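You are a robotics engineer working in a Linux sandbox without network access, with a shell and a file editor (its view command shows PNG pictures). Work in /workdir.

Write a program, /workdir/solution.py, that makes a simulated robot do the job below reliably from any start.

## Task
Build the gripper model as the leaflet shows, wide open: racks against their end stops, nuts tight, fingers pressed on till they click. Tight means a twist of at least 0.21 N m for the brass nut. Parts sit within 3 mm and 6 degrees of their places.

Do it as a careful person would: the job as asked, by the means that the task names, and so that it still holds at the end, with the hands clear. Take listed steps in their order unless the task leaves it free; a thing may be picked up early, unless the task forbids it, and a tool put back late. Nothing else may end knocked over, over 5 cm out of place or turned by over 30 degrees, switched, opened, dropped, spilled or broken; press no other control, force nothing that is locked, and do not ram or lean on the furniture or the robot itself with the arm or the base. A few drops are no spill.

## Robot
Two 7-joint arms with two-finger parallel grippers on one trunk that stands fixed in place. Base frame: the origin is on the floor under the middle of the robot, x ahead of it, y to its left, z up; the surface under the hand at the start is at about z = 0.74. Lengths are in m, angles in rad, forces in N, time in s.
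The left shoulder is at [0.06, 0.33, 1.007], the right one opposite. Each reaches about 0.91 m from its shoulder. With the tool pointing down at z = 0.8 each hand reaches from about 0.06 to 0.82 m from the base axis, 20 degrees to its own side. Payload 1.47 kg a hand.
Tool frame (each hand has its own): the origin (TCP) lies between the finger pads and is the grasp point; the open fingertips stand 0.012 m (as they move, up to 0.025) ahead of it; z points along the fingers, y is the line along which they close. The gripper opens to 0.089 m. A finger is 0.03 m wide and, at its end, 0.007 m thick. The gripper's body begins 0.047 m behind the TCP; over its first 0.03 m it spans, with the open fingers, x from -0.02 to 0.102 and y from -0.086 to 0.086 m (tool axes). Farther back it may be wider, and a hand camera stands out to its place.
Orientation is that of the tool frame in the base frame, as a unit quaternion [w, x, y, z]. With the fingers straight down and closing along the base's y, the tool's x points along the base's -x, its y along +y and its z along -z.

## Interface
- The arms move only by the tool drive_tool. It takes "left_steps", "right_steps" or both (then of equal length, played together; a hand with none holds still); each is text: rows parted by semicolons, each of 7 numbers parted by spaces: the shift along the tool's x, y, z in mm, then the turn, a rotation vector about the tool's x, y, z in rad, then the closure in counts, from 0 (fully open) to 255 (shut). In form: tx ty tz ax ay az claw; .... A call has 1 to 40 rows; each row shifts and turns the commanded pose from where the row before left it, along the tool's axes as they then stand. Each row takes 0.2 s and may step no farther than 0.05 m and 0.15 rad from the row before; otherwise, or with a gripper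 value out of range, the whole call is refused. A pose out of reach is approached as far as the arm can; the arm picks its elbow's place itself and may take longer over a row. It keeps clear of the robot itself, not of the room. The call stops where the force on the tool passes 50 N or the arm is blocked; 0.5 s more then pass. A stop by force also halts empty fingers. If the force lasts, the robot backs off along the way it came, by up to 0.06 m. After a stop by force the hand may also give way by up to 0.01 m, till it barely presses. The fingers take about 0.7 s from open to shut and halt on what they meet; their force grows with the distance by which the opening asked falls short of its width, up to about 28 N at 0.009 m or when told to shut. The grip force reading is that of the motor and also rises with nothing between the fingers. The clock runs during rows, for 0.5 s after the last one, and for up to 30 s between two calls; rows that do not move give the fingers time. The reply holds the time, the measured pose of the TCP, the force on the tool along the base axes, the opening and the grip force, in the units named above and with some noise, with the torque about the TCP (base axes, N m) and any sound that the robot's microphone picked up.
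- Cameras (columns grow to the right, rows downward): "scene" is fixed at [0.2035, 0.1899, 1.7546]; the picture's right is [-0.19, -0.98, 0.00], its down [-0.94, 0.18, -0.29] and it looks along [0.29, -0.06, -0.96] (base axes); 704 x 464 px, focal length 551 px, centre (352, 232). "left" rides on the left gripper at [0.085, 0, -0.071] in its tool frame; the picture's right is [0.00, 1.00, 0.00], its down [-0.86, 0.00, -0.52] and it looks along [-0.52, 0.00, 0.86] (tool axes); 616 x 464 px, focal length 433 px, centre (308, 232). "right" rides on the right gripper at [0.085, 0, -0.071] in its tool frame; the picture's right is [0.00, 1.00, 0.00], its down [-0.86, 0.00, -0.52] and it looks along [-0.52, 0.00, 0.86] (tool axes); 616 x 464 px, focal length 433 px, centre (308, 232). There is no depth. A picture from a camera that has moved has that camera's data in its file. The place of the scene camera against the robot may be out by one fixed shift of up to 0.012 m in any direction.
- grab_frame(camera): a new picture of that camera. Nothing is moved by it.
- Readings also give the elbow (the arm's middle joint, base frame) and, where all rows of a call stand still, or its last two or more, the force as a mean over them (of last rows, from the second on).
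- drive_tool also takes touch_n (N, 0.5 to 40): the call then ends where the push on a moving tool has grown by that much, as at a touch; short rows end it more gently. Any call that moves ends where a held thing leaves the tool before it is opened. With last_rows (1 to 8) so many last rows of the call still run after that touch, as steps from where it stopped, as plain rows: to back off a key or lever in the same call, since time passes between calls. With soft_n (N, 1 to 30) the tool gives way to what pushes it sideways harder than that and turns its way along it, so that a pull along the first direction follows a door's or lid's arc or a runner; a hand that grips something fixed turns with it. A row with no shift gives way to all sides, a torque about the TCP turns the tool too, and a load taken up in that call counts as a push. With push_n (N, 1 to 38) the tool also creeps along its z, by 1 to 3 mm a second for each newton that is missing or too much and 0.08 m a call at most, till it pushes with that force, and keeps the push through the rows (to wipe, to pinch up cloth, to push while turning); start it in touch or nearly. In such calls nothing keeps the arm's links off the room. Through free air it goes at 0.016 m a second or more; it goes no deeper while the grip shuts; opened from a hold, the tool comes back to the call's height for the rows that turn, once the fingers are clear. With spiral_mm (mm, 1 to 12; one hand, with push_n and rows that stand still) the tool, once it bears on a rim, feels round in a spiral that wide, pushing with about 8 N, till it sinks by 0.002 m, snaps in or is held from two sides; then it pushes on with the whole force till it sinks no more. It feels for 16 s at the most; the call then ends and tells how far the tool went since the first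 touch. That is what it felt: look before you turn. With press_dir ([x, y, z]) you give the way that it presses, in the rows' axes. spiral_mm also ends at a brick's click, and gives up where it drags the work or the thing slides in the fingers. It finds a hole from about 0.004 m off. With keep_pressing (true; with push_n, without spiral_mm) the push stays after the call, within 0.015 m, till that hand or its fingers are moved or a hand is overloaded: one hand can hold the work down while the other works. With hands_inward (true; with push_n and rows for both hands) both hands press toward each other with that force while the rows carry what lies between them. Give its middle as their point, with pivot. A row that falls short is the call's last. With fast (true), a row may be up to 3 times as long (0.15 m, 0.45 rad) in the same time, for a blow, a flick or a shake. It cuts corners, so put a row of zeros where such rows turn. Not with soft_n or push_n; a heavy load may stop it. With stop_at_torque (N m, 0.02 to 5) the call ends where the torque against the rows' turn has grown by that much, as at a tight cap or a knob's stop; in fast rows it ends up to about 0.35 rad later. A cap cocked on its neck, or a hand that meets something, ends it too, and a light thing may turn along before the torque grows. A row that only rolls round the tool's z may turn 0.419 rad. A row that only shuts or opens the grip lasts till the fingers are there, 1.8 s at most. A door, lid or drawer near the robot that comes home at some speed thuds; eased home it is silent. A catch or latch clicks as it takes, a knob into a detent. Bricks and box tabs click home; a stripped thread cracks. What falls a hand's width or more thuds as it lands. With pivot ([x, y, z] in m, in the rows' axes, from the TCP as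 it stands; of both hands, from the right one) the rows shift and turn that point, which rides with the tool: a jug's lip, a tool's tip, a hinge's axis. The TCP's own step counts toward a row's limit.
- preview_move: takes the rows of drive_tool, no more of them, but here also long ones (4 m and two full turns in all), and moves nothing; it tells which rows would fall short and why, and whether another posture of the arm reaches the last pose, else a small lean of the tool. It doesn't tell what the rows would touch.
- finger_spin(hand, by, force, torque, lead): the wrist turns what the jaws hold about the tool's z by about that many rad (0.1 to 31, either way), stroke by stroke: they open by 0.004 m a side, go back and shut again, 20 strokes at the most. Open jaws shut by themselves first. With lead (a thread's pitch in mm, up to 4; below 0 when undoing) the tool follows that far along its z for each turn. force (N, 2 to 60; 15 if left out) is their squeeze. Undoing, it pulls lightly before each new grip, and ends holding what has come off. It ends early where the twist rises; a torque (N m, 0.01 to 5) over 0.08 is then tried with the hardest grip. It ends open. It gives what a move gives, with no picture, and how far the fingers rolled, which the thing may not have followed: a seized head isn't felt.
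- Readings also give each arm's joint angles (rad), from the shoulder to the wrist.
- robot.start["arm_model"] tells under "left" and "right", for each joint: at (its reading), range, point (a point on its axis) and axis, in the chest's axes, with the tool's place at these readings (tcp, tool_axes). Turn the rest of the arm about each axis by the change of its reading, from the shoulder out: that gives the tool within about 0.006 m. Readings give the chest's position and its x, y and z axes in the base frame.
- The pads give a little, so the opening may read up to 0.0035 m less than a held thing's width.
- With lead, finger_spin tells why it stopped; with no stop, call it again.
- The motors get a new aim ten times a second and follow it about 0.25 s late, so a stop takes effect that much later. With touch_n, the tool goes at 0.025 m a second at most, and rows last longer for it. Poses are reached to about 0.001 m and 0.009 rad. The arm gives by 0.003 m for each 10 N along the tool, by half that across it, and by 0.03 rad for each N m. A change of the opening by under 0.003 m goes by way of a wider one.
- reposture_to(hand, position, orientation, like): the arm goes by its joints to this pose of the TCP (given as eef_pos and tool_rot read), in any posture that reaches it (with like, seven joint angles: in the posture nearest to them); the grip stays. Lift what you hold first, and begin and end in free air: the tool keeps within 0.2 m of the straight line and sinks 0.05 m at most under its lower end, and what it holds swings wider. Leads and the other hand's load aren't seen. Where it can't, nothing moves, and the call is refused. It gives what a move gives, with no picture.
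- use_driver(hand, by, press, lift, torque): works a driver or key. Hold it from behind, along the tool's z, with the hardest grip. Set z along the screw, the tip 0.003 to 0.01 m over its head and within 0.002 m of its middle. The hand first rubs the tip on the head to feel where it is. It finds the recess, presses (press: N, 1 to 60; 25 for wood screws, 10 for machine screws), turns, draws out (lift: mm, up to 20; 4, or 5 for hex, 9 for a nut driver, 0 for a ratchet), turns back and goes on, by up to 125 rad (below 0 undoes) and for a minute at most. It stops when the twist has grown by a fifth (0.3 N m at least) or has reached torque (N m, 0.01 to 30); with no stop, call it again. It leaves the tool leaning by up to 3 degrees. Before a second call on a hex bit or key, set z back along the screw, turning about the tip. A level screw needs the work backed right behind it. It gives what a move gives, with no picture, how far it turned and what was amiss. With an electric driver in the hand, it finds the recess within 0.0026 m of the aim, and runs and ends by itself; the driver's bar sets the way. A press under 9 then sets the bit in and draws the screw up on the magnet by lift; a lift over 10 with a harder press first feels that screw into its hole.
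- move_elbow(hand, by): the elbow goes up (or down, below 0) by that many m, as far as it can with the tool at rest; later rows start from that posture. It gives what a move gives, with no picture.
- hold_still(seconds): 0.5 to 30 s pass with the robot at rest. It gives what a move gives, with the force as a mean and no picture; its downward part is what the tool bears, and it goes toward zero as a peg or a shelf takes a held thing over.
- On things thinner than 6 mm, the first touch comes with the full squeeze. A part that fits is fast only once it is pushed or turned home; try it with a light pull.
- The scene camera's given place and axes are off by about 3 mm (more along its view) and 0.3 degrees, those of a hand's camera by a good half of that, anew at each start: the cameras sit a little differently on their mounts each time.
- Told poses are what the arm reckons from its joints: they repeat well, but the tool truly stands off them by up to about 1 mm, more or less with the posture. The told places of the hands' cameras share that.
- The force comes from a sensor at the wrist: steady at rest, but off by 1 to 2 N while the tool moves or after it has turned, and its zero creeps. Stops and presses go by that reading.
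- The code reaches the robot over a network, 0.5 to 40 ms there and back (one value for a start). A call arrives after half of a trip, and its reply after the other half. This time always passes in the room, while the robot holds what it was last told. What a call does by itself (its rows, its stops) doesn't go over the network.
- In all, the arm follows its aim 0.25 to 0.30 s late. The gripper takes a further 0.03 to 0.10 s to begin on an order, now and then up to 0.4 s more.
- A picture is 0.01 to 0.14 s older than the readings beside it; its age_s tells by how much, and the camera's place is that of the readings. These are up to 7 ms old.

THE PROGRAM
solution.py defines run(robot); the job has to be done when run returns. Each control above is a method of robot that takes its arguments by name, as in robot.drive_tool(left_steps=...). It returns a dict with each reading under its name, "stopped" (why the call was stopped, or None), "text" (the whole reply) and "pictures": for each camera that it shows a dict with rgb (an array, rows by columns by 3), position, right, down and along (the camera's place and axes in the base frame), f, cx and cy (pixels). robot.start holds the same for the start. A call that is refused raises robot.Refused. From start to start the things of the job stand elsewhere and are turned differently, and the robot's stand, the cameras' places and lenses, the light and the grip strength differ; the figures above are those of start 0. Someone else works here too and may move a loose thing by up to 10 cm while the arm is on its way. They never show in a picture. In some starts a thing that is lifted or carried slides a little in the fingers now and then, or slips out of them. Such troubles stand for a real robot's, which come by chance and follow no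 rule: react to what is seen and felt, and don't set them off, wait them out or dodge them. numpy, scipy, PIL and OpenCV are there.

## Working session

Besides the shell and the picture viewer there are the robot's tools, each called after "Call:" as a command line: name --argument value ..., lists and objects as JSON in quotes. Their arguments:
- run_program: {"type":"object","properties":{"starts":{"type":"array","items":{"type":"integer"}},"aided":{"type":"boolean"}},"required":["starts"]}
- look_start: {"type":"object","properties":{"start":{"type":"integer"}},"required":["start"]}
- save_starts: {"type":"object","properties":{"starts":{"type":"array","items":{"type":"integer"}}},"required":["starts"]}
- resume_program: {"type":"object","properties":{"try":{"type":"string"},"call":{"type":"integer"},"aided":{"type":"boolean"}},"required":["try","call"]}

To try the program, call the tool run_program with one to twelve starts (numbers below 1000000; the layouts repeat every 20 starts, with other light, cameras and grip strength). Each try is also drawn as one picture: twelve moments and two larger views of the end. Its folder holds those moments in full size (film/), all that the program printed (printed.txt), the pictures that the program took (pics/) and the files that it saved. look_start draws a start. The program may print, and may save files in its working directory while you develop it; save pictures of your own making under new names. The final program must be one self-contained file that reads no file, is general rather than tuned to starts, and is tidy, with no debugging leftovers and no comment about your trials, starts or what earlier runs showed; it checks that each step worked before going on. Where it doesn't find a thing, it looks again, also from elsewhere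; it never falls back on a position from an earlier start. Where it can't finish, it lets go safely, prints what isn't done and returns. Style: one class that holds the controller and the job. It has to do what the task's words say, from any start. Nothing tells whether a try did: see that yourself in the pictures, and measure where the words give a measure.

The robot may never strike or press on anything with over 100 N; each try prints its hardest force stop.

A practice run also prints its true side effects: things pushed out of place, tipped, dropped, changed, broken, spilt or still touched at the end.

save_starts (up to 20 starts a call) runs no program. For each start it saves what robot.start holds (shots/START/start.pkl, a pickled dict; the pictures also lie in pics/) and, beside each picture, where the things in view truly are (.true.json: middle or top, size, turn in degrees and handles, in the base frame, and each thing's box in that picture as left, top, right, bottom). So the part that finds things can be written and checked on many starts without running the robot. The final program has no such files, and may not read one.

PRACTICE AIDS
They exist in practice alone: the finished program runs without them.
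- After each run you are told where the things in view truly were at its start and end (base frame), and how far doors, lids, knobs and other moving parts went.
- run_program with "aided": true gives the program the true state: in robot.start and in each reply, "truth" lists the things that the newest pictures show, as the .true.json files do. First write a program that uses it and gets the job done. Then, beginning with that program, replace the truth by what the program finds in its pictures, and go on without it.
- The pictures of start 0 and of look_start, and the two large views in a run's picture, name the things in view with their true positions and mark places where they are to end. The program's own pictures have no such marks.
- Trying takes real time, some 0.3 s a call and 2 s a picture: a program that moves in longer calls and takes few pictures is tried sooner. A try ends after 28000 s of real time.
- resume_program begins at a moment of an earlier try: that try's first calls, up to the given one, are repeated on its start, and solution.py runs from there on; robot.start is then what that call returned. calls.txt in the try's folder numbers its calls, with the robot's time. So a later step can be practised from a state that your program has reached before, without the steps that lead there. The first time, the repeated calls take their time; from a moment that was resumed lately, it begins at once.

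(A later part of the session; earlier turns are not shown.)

Call:
run_program --starts '[81,62,64,72]' --aided true

```text
start 81: the program ran to its end; ended at 1727 s after 960 calls; force stops 0; side effects: none; picture: runs/022_start81/film.png
truly, at the start (base frame, m): gripper housing middle [0.485, 0.048, 0.791], turned -80.0 degrees; thrust ring middle [0.39, 0.268, 0.756], turned 5.0 degrees; pinion middle [0.561, -0.279, 0.756], turned 93.0 degrees; cover plate middle [0.271, 0.158, 0.756], turned 28.0 degrees; guide bar middle [0.463, 0.2, 0.76], turned 22.0 degrees; gear rack middle [0.476, 0.313, 0.77], turned -11.0 degrees; finger pad middle [0.367, 0.11, 0.763], turned 151.0 degrees; guide bar middle [0.271, -0.323, 0.76], turned 88.0 degrees; gear rack middle [0.445, -0.245, 0.77], turned -89.0 degrees; finger pad middle [0.272, -0.05, 0.763], turned -162.0 degrees; brass nut middle [0.293, 0.335, 0.755], turned 3.0 degrees; gripper finger middle [0.376, 0.359, 0.751], turned 172.0 degrees; brass nut middle [0.295, -0.192, 0.759], turned 75.0 degrees; gripper finger middle [0.363, -0.261, 0.777], turned -84.0 degrees; yellow plug middle [0.477, 0.377, 0.746], turned -11.0 degrees; yellow plug middle [0.512, 0.377, 0.746], turned -42.0 degrees
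truly, at the end (base frame, m): gripper housing middle [0.485, 0.048, 0.791], turned -80.0 degrees; pinion middle [0.485, 0.048, 0.814], turned 99.0 degrees; cover plate middle [0.486, 0.048, 0.818], turned -80.0 degrees; guide bar middle [0.442, 0.04, 0.806], turned -80.0 degrees; gear rack middle [0.472, 0.059, 0.816], turned -81.0 degrees; finger pad middle [0.481, 0.076, 0.869], turned -81.0 degrees; guide bar middle [0.528, 0.056, 0.806], turned 100.0 degrees; gear rack middle [0.499, 0.037, 0.816], turned 100.0 degrees; finger pad middle [0.491, 0.021, 0.869], turned 100.0 degrees; brass nut middle [0.528, 0.056, 0.83], turned 155.0 degrees; gripper finger middle [0.493, 0.006, 0.849], turned 100.0 degrees; brass nut middle [0.442, 0.041, 0.83], turned -23.0 degrees; gripper finger middle [0.479, 0.09, 0.849], turned -81.0 degrees; yellow plug middle [0.477, 0.377, 0.746], turned -11.0 degrees; yellow lead middle [0.495, 0.495, 0.742]; yellow plug middle [0.512, 0.377, 0.746], turned -42.0 degrees
ed 14.0 of 14 off [-0.3  -0.44 -0.18] [ 0.1 -0.1  0.2]
[1584] lift [-0.2 -0.1  0. ]
[1590] hold [-1.03 -0.22 -0.11] 0.34 free [-4.71  0.13  2.8 ] [ 0.01 -5.18 -0.22] 0.65
[1593] set down [-0.52  0.53 -4.06] [-0.1  0.1  1.4]
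[1607] inspect left pad 0.67 0.64 [428.7  221.97 752.14] yaw 40.2 tilt 0.0
[1621] slot [1.08 1.01 1.03 0.8 ] 4 True [ 0. -1. -0.  1.]
[1621] direct left [0. 0. 3.] 14 16 lean 0 to [480.68  75.84 857.76] yaw 100.0 tilt 0.3
[1625] pre [0.4 0.2] 0.63
[1629] gripped 14.0 of 14 off [ 0.97 -0.19  0.45] [0.2 0.2 0.2]
[1630] lift [ 0.3  0.1 -0.2]
Trying again: the left hand was stopped in row 11 (left hand): the held thing left the tool; the commanded pose is now the measured one.
[1659] housing [485.51  49.16 798.  ] yaw 99.9 tilt 0.0 0.74 0.54
[1659] stock [('pad', 0.7)] missing []
[1674] inspect left pad 0.7 0.74 [438.89 194.04 752.27] yaw 52.1 tilt 0.0
[1683] slot [1.05 0.98 1.1  0.8 ] 4 True [ 0. -1. -0.  1.]
[1683] direct left [0. 0. 3.] 14 16 lean 0 to [480.68  75.84 857.76] yaw 100.0 tilt 0.3
[1687] pre [0.1 0.1] 0.62
[1691] gripped 14.0 of 14 off [-0.25  0.32 -0.09] [ 0.1 -0.2  0.1]
[1692] lift [ 0.3 -0.2 -0.2]
[1696] hold [-0.3   0.   -0.37] 0.64 free [-0.12  0.   -0.48] [ 0.    0.27 -0.07] 0.64
[1696] track [ 1.25 -0.25 -0.2 ] [486.12  49.11 797.91] yaw 100.1 tilt 0.4 0.6 1
[1696] measure finger [42.47 -0.98 26.06] yaw 179.0 tilt 0.0 [0.65 0.33 0.32 0.26]
[1698] hold [-0.27  0.   -0.27] 0.65 free [-0.12  0.   -0.36] [ 0.    0.25 -0.05] 0.65
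[1698] track [-0.02  0.04  0.02] [486.11  49.07 797.89] yaw 100.2 tilt 0.3 0.6 1
[1698] measure finger [42.41 -1.06 26.06] yaw 178.9 tilt 0.0 [0.67 0.32 0.34 0.29]
[1700] hover [ 0.13 -0.54  0.41]
[1703] sink 18 [ 0.62  0.22 -1.29] [-3.2  2.3 12.5] [0.07, 0.21, -0.02] []
[1704] eased [ 0.12  0.02 -1.39] [-1.6  0.4  5.5]
[1704] eased [ 0.22 -0.08 -1.29] [-1.3  0.7  3.9]
[1705] eased [-0.38  0.02 -1.39] [ 0.4 -0.7  2.2]
[1707] pushed 1.0 -1.6 []
[1710] track [-0.01 -0.04 -0.24] [486.1   49.11 798.13] yaw 100.2 tilt 0.2 0.61 1
[1710] measure finger [42.35 -1.08 26.06] yaw 179.5 tilt 0.0 [0.81 0.59 0.5  0.3 ]
[1710] measure pad [27.63 -1.17 60.07] yaw 178.9 tilt 0.0 [0.59]
[1710] slide pad 0.2
[1710] DONE pad
[1722] track [ 0.61 -0.77  0.33] [485.11  48.93 797.88] yaw 99.9 tilt 0.1 0.64 1
[1722] measure finger [-42.51  -0.32  26.05] yaw 0.2 tilt 0.1 [0.76 0.41 0.75 0.27]
[1722] measure pad [-27.98  -0.16  60.07] yaw -0.4 tilt 0.1 [0.31]
[1722] slide pad 0.1
[1722] DONE pad
The gripper model is built.

start 62: the program ran to its end; ended at 1121 s after 555 calls; force stops 0; side effects: none; picture: runs/022_start62/film.png
truly, at the start (base frame, m): gripper housing middle [0.475, 0.05, 0.791], turned -90.0 degrees; thrust ring middle [0.307, 0.079, 0.744], turned -126.0 degrees; pinion middle [0.493, -0.291, 0.748], turned 180.0 degrees; cover plate middle [0.611, 0.013, 0.756], turned -44.0 degrees; guide bar middle [0.619, 0.165, 0.76], turned 50.0 degrees; gear rack middle [0.577, 0.275, 0.77], turned 8.0 degrees; finger pad middle [0.371, 0.35, 0.763], turned 12.0 degrees; guide bar middle [0.612, -0.223, 0.76], turned 116.0 degrees; gear rack middle [0.538, -0.16, 0.77], turned 87.0 degrees; finger pad middle [0.578, -0.068, 0.763], turned 12.0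 degrees; brass nut middle [0.339, 0.301, 0.75], turned 143.0 degrees; gripper finger middle [0.507, 0.361, 0.777], turned 110.0 degrees; brass nut middle [0.33, -0.246, 0.747], turned -32.0 degrees; gripper finger middle [0.428, -0.27, 0.777], turned 122.0 degrees; gripper kit board middle [0.5, 0.05, 0.746], turned -90.0 degrees
truly, at the end (base frame, m): gripper housing middle [0.475, 0.05, 0.791], turned -90.0 degrees; pinion middle [0.475, 0.05, 0.814], turned 149.0 degrees; cover plate middle [0.476, 0.05, 0.818], turned -90.0 degrees; guide bar middle [0.431, 0.05, 0.806], turned 90.0 degrees; gear rack middle [0.487, 0.037, 0.816], turned 90.0 degrees; finger pad middle [0.476, 0.078, 0.869], turned 90.0 degrees; guide bar middle [0.519, 0.049, 0.806], turned 90.0 degrees; gear rack middle [0.464, 0.063, 0.816], turned -90.0 degrees; finger pad middle [0.475, 0.022, 0.869], turned -90.0 degrees; brass nut middle [0.432, 0.05, 0.83], turned -65.0 degrees; gripper finger middle [0.475, 0.008, 0.849], turned 91.0 degrees; brass nut middle [0.519, 0.05, 0.83], turned -90.0 degrees; gripper finger middle [0.476, 0.092, 0.849], turned -90.0 degrees; yellow plug middle [0.577, 0.427, 0.746], turned -11.0 degrees; yellow lead middle [0.595, 0.544, 0.742]; yellow plug middle [0.612, 0.427, 0.746], turned -42.0 degrees
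nger [-42.59  -0.46  26.05] yaw 0.1 tilt 0.0 [0.71 0.34 0.28 0.26]
[1045] hold [-0.29  0.   -0.62] 0.5 free [-0.33  0.   -0.87] [ 0.   -1.32 -0.01] 0.49
[1045] track [-0.05  0.09 -0.05] [474.7   49.73 797.98] yaw 89.5 tilt 0.5 0.63 1
[1045] measure finger [-42.61  -0.3   26.06] yaw 0.3 tilt 0.0 [0.73 0.32 0.34 0.3 ]
[1047] hover [ 0.05  0.09 -0.01]
[1050] sink 18 [ 0.3   0.42 -1.31] [-3.5 -2.3 12. ] [-0.04, -0.06, -0.02] []
[1050] eased [ 0.3   0.42 -1.31] [-0.6  0.   5. ]
[1051] eased [ 0.3   0.42 -1.31] [0.2 0.6 3.2]
[1052] eased [ 0.1   0.22 -1.21] [0.5 1.2 2.2]
[1053] pushed 0.5 -1.2 []
[1056] track [-0.12  0.03  0.18] [474.58  49.69 797.8 ] yaw 89.4 tilt 0.5 0.64 1
[1056] measure finger [-42.59  -0.29  26.06] yaw 0.5 tilt 0.0 [0.8  0.46 0.47 0.3 ]
[1056] measure pad [-27.66  -0.32  60.07] yaw 0.1 tilt 0.0 [0.6]
[1056] slide pad -0.0
[1056] DONE pad
[1070] inspect left pad 0.63 0.61 [370.97 350.31 752.05] yaw 11.1 tilt 0.0
[1079] slot [1.06 1.01 1.06 0.8 ] 4 True [-0. -1.  0.  1.]
[1079] direct left [0. 0. 3.] 14 16 lean 0 to [475.56  77.37 857.75] yaw 89.4 tilt 0.5
[1082] pre [0.2 0. ] 0.62
[1086] gripped 14.0 of 14 off [ 0.34 -0.57 -0.22] [ 0.1  0.  -0.1]
[1087] lift [ 0.1 -0.1 -0.4]
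[1092] hold [-0.23 -0.   -0.4 ] 0.5 free [-0.27 -0.   -0.49] [-0.   -0.42  0.17] 0.5
[1092] track [ 0.61 -0.49 -0.37] [475.19  50.18 798.17] yaw 89.7 tilt 0.4 0.59 1
[1092] measure finger [42.54 -0.01 26.06] yaw 179.6 tilt 0.0 [0.64 0.33 0.3  0.24]
[1093] hold [-0.1  -0.   -0.44] 0.49 free [-0.13 -0.   -0.54] [-0.   -0.5   0.16] 0.49
[1093] track [-0.04 -0.17 -0.07] [475.15  50.35 798.24] yaw 89.7 tilt 0.3 0.57 1
[1093] measure finger [42.5  -0.12 26.07] yaw 179.8 tilt 0.0 [0.63 0.34 0.33 0.28]
[1095] hover [ 0.51 -0.46  0.38]
[1098] sink 18 [-0.2  -0.38 -1.82] [-1.2  3.3 13.1] [0.14, 0.14, -0.01] []
[1098] eased [-0.5  -0.28 -1.72] [0.2 0.9 5.6]
[1099] eased [-0.3  -0.38 -1.72] [0.1 0.8 2.2]
[1100] pushed 0.8 -1.5 []
[1103] track [ 0.18 -0.02 -0.09] [475.33  50.37 798.32] yaw 89.6 tilt 0.2 0.56 1
[1103] measure finger [42.47 -0.52 26.07] yaw 179.9 tilt 0.0 [0.77 0.56 0.5  0.29]
[1103] measure pad [27.75 -0.6  60.08] yaw 179.7 tilt 0.0 [0.51]
[1103] slide pad 0.1
[1103] DONE pad
[1116] track [ 0.21 -0.79  0.43] [474.61  49.93 797.93] yaw 89.4 tilt 0.0 0.63 1
[1116] measure finger [-42.42  -0.28  26.05] yaw 0.3 tilt 0.0 [0.68 0.67 0.67 0.25]
[1116] measure pad [-27.81   0.18  60.06] yaw -0.6 tilt 0.0 [0.28]
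[1116] slide pad 0.2
[1116] DONE pad
The gripper model is built.

start 64: the program ran to its end; ended at 1039 s after 498 calls; force stops 0; side effects: none; picture: runs/022_start64/film.png
truly, at the start (base frame, m): gripper housing middle [0.425, 0.05, 0.791], turned -90.0 degrees; thrust ring middle [0.294, 0.028, 0.751], turned -79.0 degrees; pinion middle [0.585, -0.156, 0.76], turned 26.0 degrees; cover plate middle [0.575, -0.245, 0.756], turned -95.0 degrees; guide bar middle [0.349, 0.399, 0.748], turned 171.0 degrees; gear rack middle [0.523, 0.305, 0.77], turned 83.0 degrees; finger pad middle [0.386, 0.26, 0.763], turned 72.0 degrees; guide bar middle [0.389, -0.309, 0.748], turned 27.0 degrees; gear rack middle [0.497, -0.139, 0.77], turned 125.0 degrees; finger pad middle [0.283, -0.031, 0.751], turned -70.0 degrees; brass nut middle [0.313, 0.281, 0.759], turned 19.0 degrees; gripper finger middle [0.353, 0.339, 0.777], turned -23.0 degrees; brass nut middle [0.295, -0.282, 0.75], turned -128.0 degrees; gripper finger middle [0.402, -0.192, 0.777], turned 34.0 degrees; gripper kit board middle [0.45, 0.05, 0.746], turned -90.0 degrees; green t-shirt middle [0.64, -0.493, 0.765], its own corners (two of the hem, then the upper outer ends) [[0.678, -0.508, 0.742], [0.637, -0.458, 0.779], [0.618, -0.386, 0.758], [0.692, -0.598, 0.741]], the middle of its top edge [0.521, -0.44, 0.745], 23% lying open
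truly, at the end (base frame, m): gripper housing middle [0.425, 0.05, 0.791], turned -90.0 degrees; pinion middle [0.425, 0.05, 0.814], turned -1.0 degrees; cover plate middle [0.426, 0.05, 0.818], turned -90.0 degrees; guide bar middle [0.382, 0.05, 0.806], turned 90.0 degrees; gear rack middle [0.437, 0.037, 0.816], turned 90.0 degrees; finger pad middle [0.426, 0.022, 0.869], turned 89.0 degrees; guide bar middle [0.469, 0.05, 0.806], turned 90.0 degrees; gear rack middle [0.415, 0.063, 0.816], turned -90.0 degrees; finger pad middle [0.426, 0.078, 0.869], turned -91.0 degrees; brass nut middle [0.469, 0.05, 0.83], turned -126.0 degrees; gripper finger middle [0.425, 0.008, 0.849], turned 90.0 degrees; brass nut middle [0.382, 0.05, 0.83], turned 118.0 degrees; gripper finger middle [0.426, 0.092, 0.849], turned -90.0 degrees; yellow plug middle [0.527, 0.427, 0.746], turned -11.0 degrees; yellow lead middle [0.545, 0.545, 0.742]; yellow plug middle [0.562, 0.427, 0.746], turned -42.0 degrees
sink 18 [-0.04  0.21 -0.86] [-0.4  0.3  0.7] [0.02, 0.02, 0.0] []
[901] pushed 0.6 -0.9 []
[904] track [0.01 0.26 0.03] [425.51  49.71 798.42] yaw 90.0 tilt 0.3 0.59 1
[904] measure finger [-42.53   0.05  26.03] yaw -1.0 tilt 0.0 [0.81 0.57 0.52 0.32]
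[904] measure pad [-27.73  -0.65  60.04] yaw -1.6 tilt 0.0 [0.55]
[904] slide pad 0.1
[904] DONE pad
[918] inspect right pad 0.67 0.65 [282.72 -31.05 740.38] yaw 109.9 tilt 0.0
[929] slot [1.05 0.99 0.82 0.8 ] 4 True [ 0. -1. -0.  1.]
[929] direct right [ 0.  6. 10.] 14 16 lean 0 to [425.99  77.35 858.41] yaw 90.0 tilt 0.3
[933] pre [0.5 0.8] 0.01
Trying again: the pad has moved.
[964] housing [425.07  49.62 798.  ] yaw 90.0 tilt 0.0 0.74 0.54
[976] inspect right pad 0.58 0.73 [270.81   5.37 740.27] yaw 127.9 tilt 0.0
[976] stock [('pad', 0.73)] missing []
[983] inspect right pad 0.73 0.71 [270.98   5.46 740.15] yaw 128.2 tilt 0.0
[996] slot [1.03 1.01 1.03 0.8 ] 4 True [ 0. -1. -0.  1.]
[996] direct right [0. 0. 3.] 14 16 lean 0 to [425.99  77.35 858.41] yaw 90.0 tilt 0.3
[1000] pre [0.1 0.3] 0.69
[1004] gripped 14.0 of 14 off [ 0.38 -0.21  1.2 ] [ 0.3 -0.2 -0.2]
[1004] lift [-0.1  0.   0. ]
[1009] hold [-0.06  0.   -1.03] 0.52 free [-0.43  0.   -1.03] [ 0.   -1.16 -0.03] 0.61
[1009] track [-0.42 -0.   -0.12] [425.09  49.72 798.54] yaw 89.9 tilt 0.4 0.65 1
[1009] measure finger [42.31 -0.65 26.03] yaw 179.6 tilt 0.0 [0.71 0.38 0.29 0.29]
[1010] hold [-0.65  0.   -0.22] 0.49 free [-0.6 -0.  -0.3] [-0.    0.02  0.01] 0.51
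[1010] track [ 0.08 -0.06  0.01] [425.17  49.78 798.53] yaw 89.9 tilt 0.4 0.61 1
[1010] measure finger [42.39 -0.68 26.03] yaw 179.5 tilt 0.0 [0.69 0.37 0.36 0.33]
[1012] hover [-0.42 -0.03  0.76]
[1015] sink 18 [ 0.22  0.33 -1.34] [-3.7 -4.  12.9] [-0.04, 0.22, 0.02] []
[1016] eased [-0.08  0.43 -1.34] [-1.3 -2.2  6.9]
[1016] eased [ 0.02  0.53 -1.24] [-1.3 -1.4  4.1]
[1017] eased [ 0.02  0.53 -1.24] [-0.6 -0.9  2.4]
[1019] pushed 0.2 -1.2 []
[1022] track [0.24 0.24 0.05] [425.4   49.54 798.47] yaw 89.9 tilt 0.4 0.62 1
[1022] measure finger [42.29 -0.95 26.03] yaw 179.4 tilt 0.0 [0.76 0.59 0.47 0.32]
[1022] measure pad [27.58 -0.85 60.04] yaw 179.4 tilt 0.0 [0.71]
[1022] slide pad 0.3
[1022] DONE pad
[1034] track [0.04 0.3  0.46] [425.13  49.7  798.02] yaw 90.0 tilt 0.3 0.55 1
[1034] measure finger [-42.81   0.11  26.03] yaw -1.0 tilt 0.0 [0.61 0.57 0.59 0.41]
[1034] measure pad [-27.75   0.11  60.03] yaw -0.4 tilt 0.0 [0.37]
[1034] slide pad -0.2
[1034] DONE pad
The gripper model is built.

start 72: the program ran to its end; ended at 1051 s after 492 calls; force stops 0; side effects: none; picture: runs/022_start72/film.png
truly, at the start (base frame, m): gripper housing middle [0.491, -0.016, 0.791], turned -47.0 degrees; thrust ring middle [0.437, 0.125, 0.756], turned 29.0 degrees; pinion middle [0.435, -0.35, 0.748], turned 112.0 degrees; cover plate middle [0.674, 0.084, 0.756], turned 133.0 degrees; guide bar middle [0.581, 0.332, 0.759], turned -162.0 degrees; gear rack middle [0.588, 0.21, 0.77], turned -88.0 degrees; finger pad middle [0.679, 0.308, 0.763], turned 155.0 degrees; guide bar middle [0.669, -0.041, 0.76], turned -113.0 degrees; gear rack middle [0.588, -0.21, 0.77], turned 87.0 degrees; finger pad middle [0.586, -0.354, 0.751], turned -140.0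 degrees; brass nut middle [0.433, 0.33, 0.753], turned 8.0 degrees; gripper finger middle [0.511, 0.261, 0.777], turned -95.0 degrees; brass nut middle [0.383, -0.25, 0.747], turned 77.0 degrees; gripper finger middle [0.522, -0.254, 0.777], turned -67.0 degrees; gripper kit board middle [0.55, 0.0, 0.746], turned -90.0 degrees; yellow plug middle [0.627, 0.377, 0.747], turned 128.0 degrees
truly, at the end (base frame, m): gripper housing middle [0.491, -0.016, 0.791], turned -47.0 degrees; pinion middle [0.491, -0.016, 0.814], turned 133.0 degrees; cover plate middle [0.491, -0.016, 0.818], turned 133.0 degrees; guide bar middle [0.459, -0.046, 0.806], turned 133.0 degrees; gear rack middle [0.473, -0.015, 0.816], turned -47.0 degrees; finger pad middle [0.509, -0.036, 0.869], turned 133.0 degrees; guide bar middle [0.522, 0.014, 0.806], turned -47.0 degrees; gear rack middle [0.508, -0.018, 0.816], turned 133.0 degrees; finger pad middle [0.471, 0.003, 0.869], turned -47.0 degrees; brass nut middle [0.522, 0.014, 0.83], turned -92.0 degrees; gripper finger middle [0.519, -0.047, 0.849], turned 133.0 degrees; brass nut middle [0.459, -0.046, 0.83], turned 44.0 degrees; gripper finger middle [0.461, 0.014, 0.849], turned -47.0 degrees
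 0.31 0.31]
[968] hold [-0.4   0.21  0.41] 0.59 free [-0.69  0.19  0.59] [-0.   -0.63  0.01] 0.57
[968] track [-0.16  0.04  0.06] [490.15 -16.12 797.52] yaw 133.5 tilt 0.1 0.62 1
[968] measure finger [-42.48   0.65  26.05] yaw -0.2 tilt 0.0 [0.74 0.36 0.37 0.31]
[970] hover [ 0.24 -0.21  0.56]
[973] sink 18 [-0.11 -0.11 -0.44] [-3.3  3.3 14.1] [0.02, 0.16, -0.03] []
[974] eased [-0.31 -0.11 -0.34] [-0.8  1.4  7.5]
[974] eased [-0.31 -0.31 -0.34] [-1.1  1.7  4.8]
[975] eased [-0.41 -0.11 -0.24] [-0.1  0.1  1.4]
[976] pushed 0.6 -0.9 []
[979] track [ 0.13 -0.14  0.09] [490.15 -16.3  797.43] yaw 133.5 tilt 0.1 0.64 1
[979] measure finger [-42.36   0.94  26.05] yaw -0.2 tilt 0.0 [0.85 0.62 0.54 0.34]
[979] measure pad [-27.59   0.76  60.06] yaw -0.1 tilt 0.0 [0.74]
[979] slide pad 0.2
[979] DONE pad
[993] inspect right pad 0.66 0.74 [ 585.59 -354.21  740.43] yaw 39.1 tilt 0.0
[1005] slot [0.94 1.   1.03 0.8 ] 4 True [-0. -1.  0.  1.]
[1005] direct right [0. 0. 3.] 14 16 lean 0 to [471.41   3.83 857.47] yaw 133.5 tilt 0.1
[1009] pre [0.1 0.2] 0.66
[1013] gripped 14.0 of 14 off [-0.07 -0.52  0.32] [ 0.   0.1 -0.1]
[1014] lift [-0.1  0.  -0.2]
[1019] hold [-1.19 -0.    0.18] 0.6 free [-1.3  -0.    0.25] [-0.   -0.18  0.02] 0.6
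[1019] track [ 0.03  0.8  -0.4 ] [490.73 -16.86 797.83] yaw 133.5 tilt 0.2 0.63 1
[1019] measure finger [42.64  0.27 26.02] yaw 179.6 tilt 0.0 [0.73 0.33 0.31 0.31]
[1021] hold [-1.03 -0.    0.26] 0.54 free [-1.13 -0.    0.33] [-0.   -0.27  0.03] 0.54
[1021] track [ 0.   -0.08  0.01] [490.67 -16.8  797.82] yaw 133.5 tilt 0.2 0.61 1
[1021] measure finger [42.61  0.23 26.02] yaw 179.7 tilt 0.0 [0.75 0.37 0.39 0.34]
[1022] hover [-0.25  0.06  0.04]
[1026] sink 18 [ 1.02  0.65 -0.66] [-2.6 -2.8 13.8] [-0.13, 0.26, 0.0] []
[1026] eased [ 0.62  0.55 -0.76] [-0.9 -0.7  7. ]
[1027] eased [ 0.32  0.55 -0.86] [ 0.  -0.3  3.5]
[1028] eased [ 0.02  0.25 -0.76] [1.1 0.7 2.4]
[1030] pushed 0.6 -1.0 []
[1032] track [ 0.04 -0.08 -0.16] [490.65 -16.71 797.98] yaw 133.5 tilt 0.2 0.58 1
[1032] measure finger [42.59  0.27 26.02] yaw 179.5 tilt 0.0 [0.83 0.61 0.53 0.33]
[1032] measure pad [27.95  0.42 60.03] yaw 179.7 tilt 0.0 [0.64]
[1032] slide pad -0.0
[1032] DONE pad
[1046] track [0.43 0.85 0.07] [489.76 -16.34 797.96] yaw 133.5 tilt 0.1 0.6 1
[1046] measure finger [-42.41   0.98  26.05] yaw -0.7 tilt 0.0 [0.77 0.56 0.51 0.37]
[1046] measure pad [-27.5    0.29  60.04] yaw -0.3 tilt 0.0 [0.64]
[1046] slide pad 0.2
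[1046] DONE pad
The gripper model is built.
```

```bash
cd /workdir; ls runs | tail -20; wc -l src/*.py dev/x_*.py; for d in runs/022_start*; do echo "== $d"; grep -E "Trying|Stopped|SHORT|met|bite|undo|regrip|slide|Not done|not done" $d/printed.txt | cut -c1-220 | head -60; done
```

```text
015_start58
015_start59
016_start43
016_start45
016_start48
016_start50
016_start53
017_start60
017_start61
017_start67
017_start68
017_start78
018_start67
019_start67
020_start67
021_start67
022_start62
022_start64
022_start72
022_start81
    75 src/00_head.py
    21 src/05_init.py
    94 src/10_geom.py
   185 src/20_models.py
   124 src/30_motion.py
   115 src/40_vision.py
   342 src/50_find.py
   198 src/60_plan.py
   197 src/65_look.py
   222 src/70_handle.py
   158 src/80_job.py
     4 src/90_run.py
    71 dev/x_asm.py
    22 dev/x_common.py
    11 dev/x_data.py
     4 dev/x_full.py
    12 dev/x_mot.py
    21 dev/x_nut.py
    15 dev/x_peck.py
    19 dev/x_survey.py
    17 dev/x_t.py
    41 dev/x_under.py
  1968 total
== runs/022_start62
[173] slide ring 0.0
[216] slide pinion -0.0
[251] slide bar 0.0
[302] slide bar 0.0
[362] slide rack 0.5
Trying again: the rack has moved.
[472] slide rack 0.3
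[508] slide cover -0.0
[550] bite [-0.4  0.5 -0.2] [0. 0. 0.] [-0.1  0.1 -0.3] []
[683] slide nut 0.0
[716] bite [ 0.3  0.  -0.1] [-0.1  0.   0. ] [-0.9 -1.3 -1.6] []
[859] slide nut -0.0
Trying again: the left hand was stopped in row 7 (left hand): the held thing left the tool; the commanded pose is now the measured one.
[961] slide finger -0.2
[1004] slide finger -0.1
[1056] slide pad -0.0
[1103] slide pad 0.1
[1116] slide pad 0.2
== runs/022_start64
[181] slide ring -0.0
[218] slide pinion 0.0
[256] slide bar -0.0
[294] slide bar -0.0
[332] slide rack 0.4
[375] slide rack 0.3
[432] slide cover 0.0
[463] bite [-0.5  0.5 -0.2] [0. 0. 0.] [-1.1 -0.1 -0.9] []
[611] slide nut 0.0
[646] bite [-0.5  0.1 -0.2] [0. 0. 0.] [-1.   0.6 -0.8] []
[778] slide nut 0.0
[813] slide finger 0.6
[856] slide finger 0.5
[904] slide pad 0.1
Trying again: the pad has moved.
[1022] slide pad 0.3
[1034] slide pad -0.2
== runs/022_start72
[152] slide ring -0.0
[189] slide pinion -0.0
[232] slide bar 0.0
Trying again: the right hand was stopped in row 1 (right hand): the held thing left the tool; the commanded pose is now the measured one.
[369] slide bar -0.0
[400] slide rack 0.2
[438] slide rack 0.4
[469] slide cover 0.0
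[507] bite [-0.2  0.  -0.2] [0. 0. 0.] [ 0.  -0.1 -0.5] []
[654] slide nut 0.0
[691] bite [ 0.1 -0.1 -0.2] [0. 0. 0.] [ 0.9  0.1 -0.2] []
[845] slide nut 0.0
[880] slide finger 0.5
[923] slide finger -0.0
[979] slide pad 0.2
[1032] slide pad -0.0
[1046] slide pad 0.2
== runs/022_start81
[166] slide ring 0.0
[186] regrip right [11.25 -3.01  7.83] 40.4 16 lean 8 to [ 370.96 -119.29  752.  ] yaw 80.0 tilt 0.0
Trying again: the fingers did not close well on the pinion.
[282] regrip right [11.25 -3.01  7.83] 40.4 16 lean 7 to [ 370.96 -119.29  752.  ] yaw 80.0 tilt 0.0
Trying again: the fingers did not close well on the pinion.
[384] regrip left [ 7.25 -7.25 10.72] 40.4 16 lean 30 to [ 370.96 -119.29  752.  ] yaw -40.0 tilt 0.0
[454] slide pinion -0.0
[500] slide bar -0.0
[542] slide bar -0.0
[579] slide rack 0.3
[622] slide rack 0.8
Trying again: the left hand was stopped in row 9 (left hand): the held thing left the tool; the commanded pose is now the measured one.
[746] SHORT 10 [292.78 334.93 848.66] yaw 40.0 tilt 172.0 [293.3 335.5 858.9] yaw 40.2 tilt 172.0 [-2.178, 1.33, 2.185, 2.976, -1.072, 1.424, 1.548] 160 time_s: 745.5
[908] SHORT 11 [325.89  70.49 830.53] yaw -45.8 tilt 156.6 [323.5  73.8 819.9] yaw -45.9 tilt 156.2 [0.578, -0.005, 0.379, 2.538, -0.6, 0.777, 0.623] 307 time_s: 908.2
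Trying again: the left hand fell short of its goal.
[1005] slide cover -0.0
[1036] bite [-2.2  1.3 -0.3] [0.  0.  0.1] [-2.8  0.5  0.1] []
[1169] slide nut -0.0
[1186] regrip left [-7.08 -1.9  12.7 ] 29 16 lean 30 to [414.29 240.91 752.  ] yaw 120.0 tilt 0.0
[1243] bite [ 0.1  0.  -0.3] [-0.1  0.   0.1] [ 0.  -0.3 -0.5] []
[1379] slide nut 0.0
[1392] regrip left [-0.   -3.87 12.7 ] 42 16 lean 30 to [429.29 240.98 752.  ] yaw 40.0 tilt 0.0
[1453] slide finger 0.0
[1491] slide finger -0.1
[1545] slide pad 0.0
[1573] regrip left [-0.   -3.03 12.75] 14 16 lean 30 to [429.38 220.98 752.  ] yaw -140.0 tilt 0.0
Trying again: the left hand was stopped in row 11 (left hand): the held thing left the tool; the commanded pose is now the measured one.
[1710] slide pad 0.2
[1722] slide pad 0.1
```

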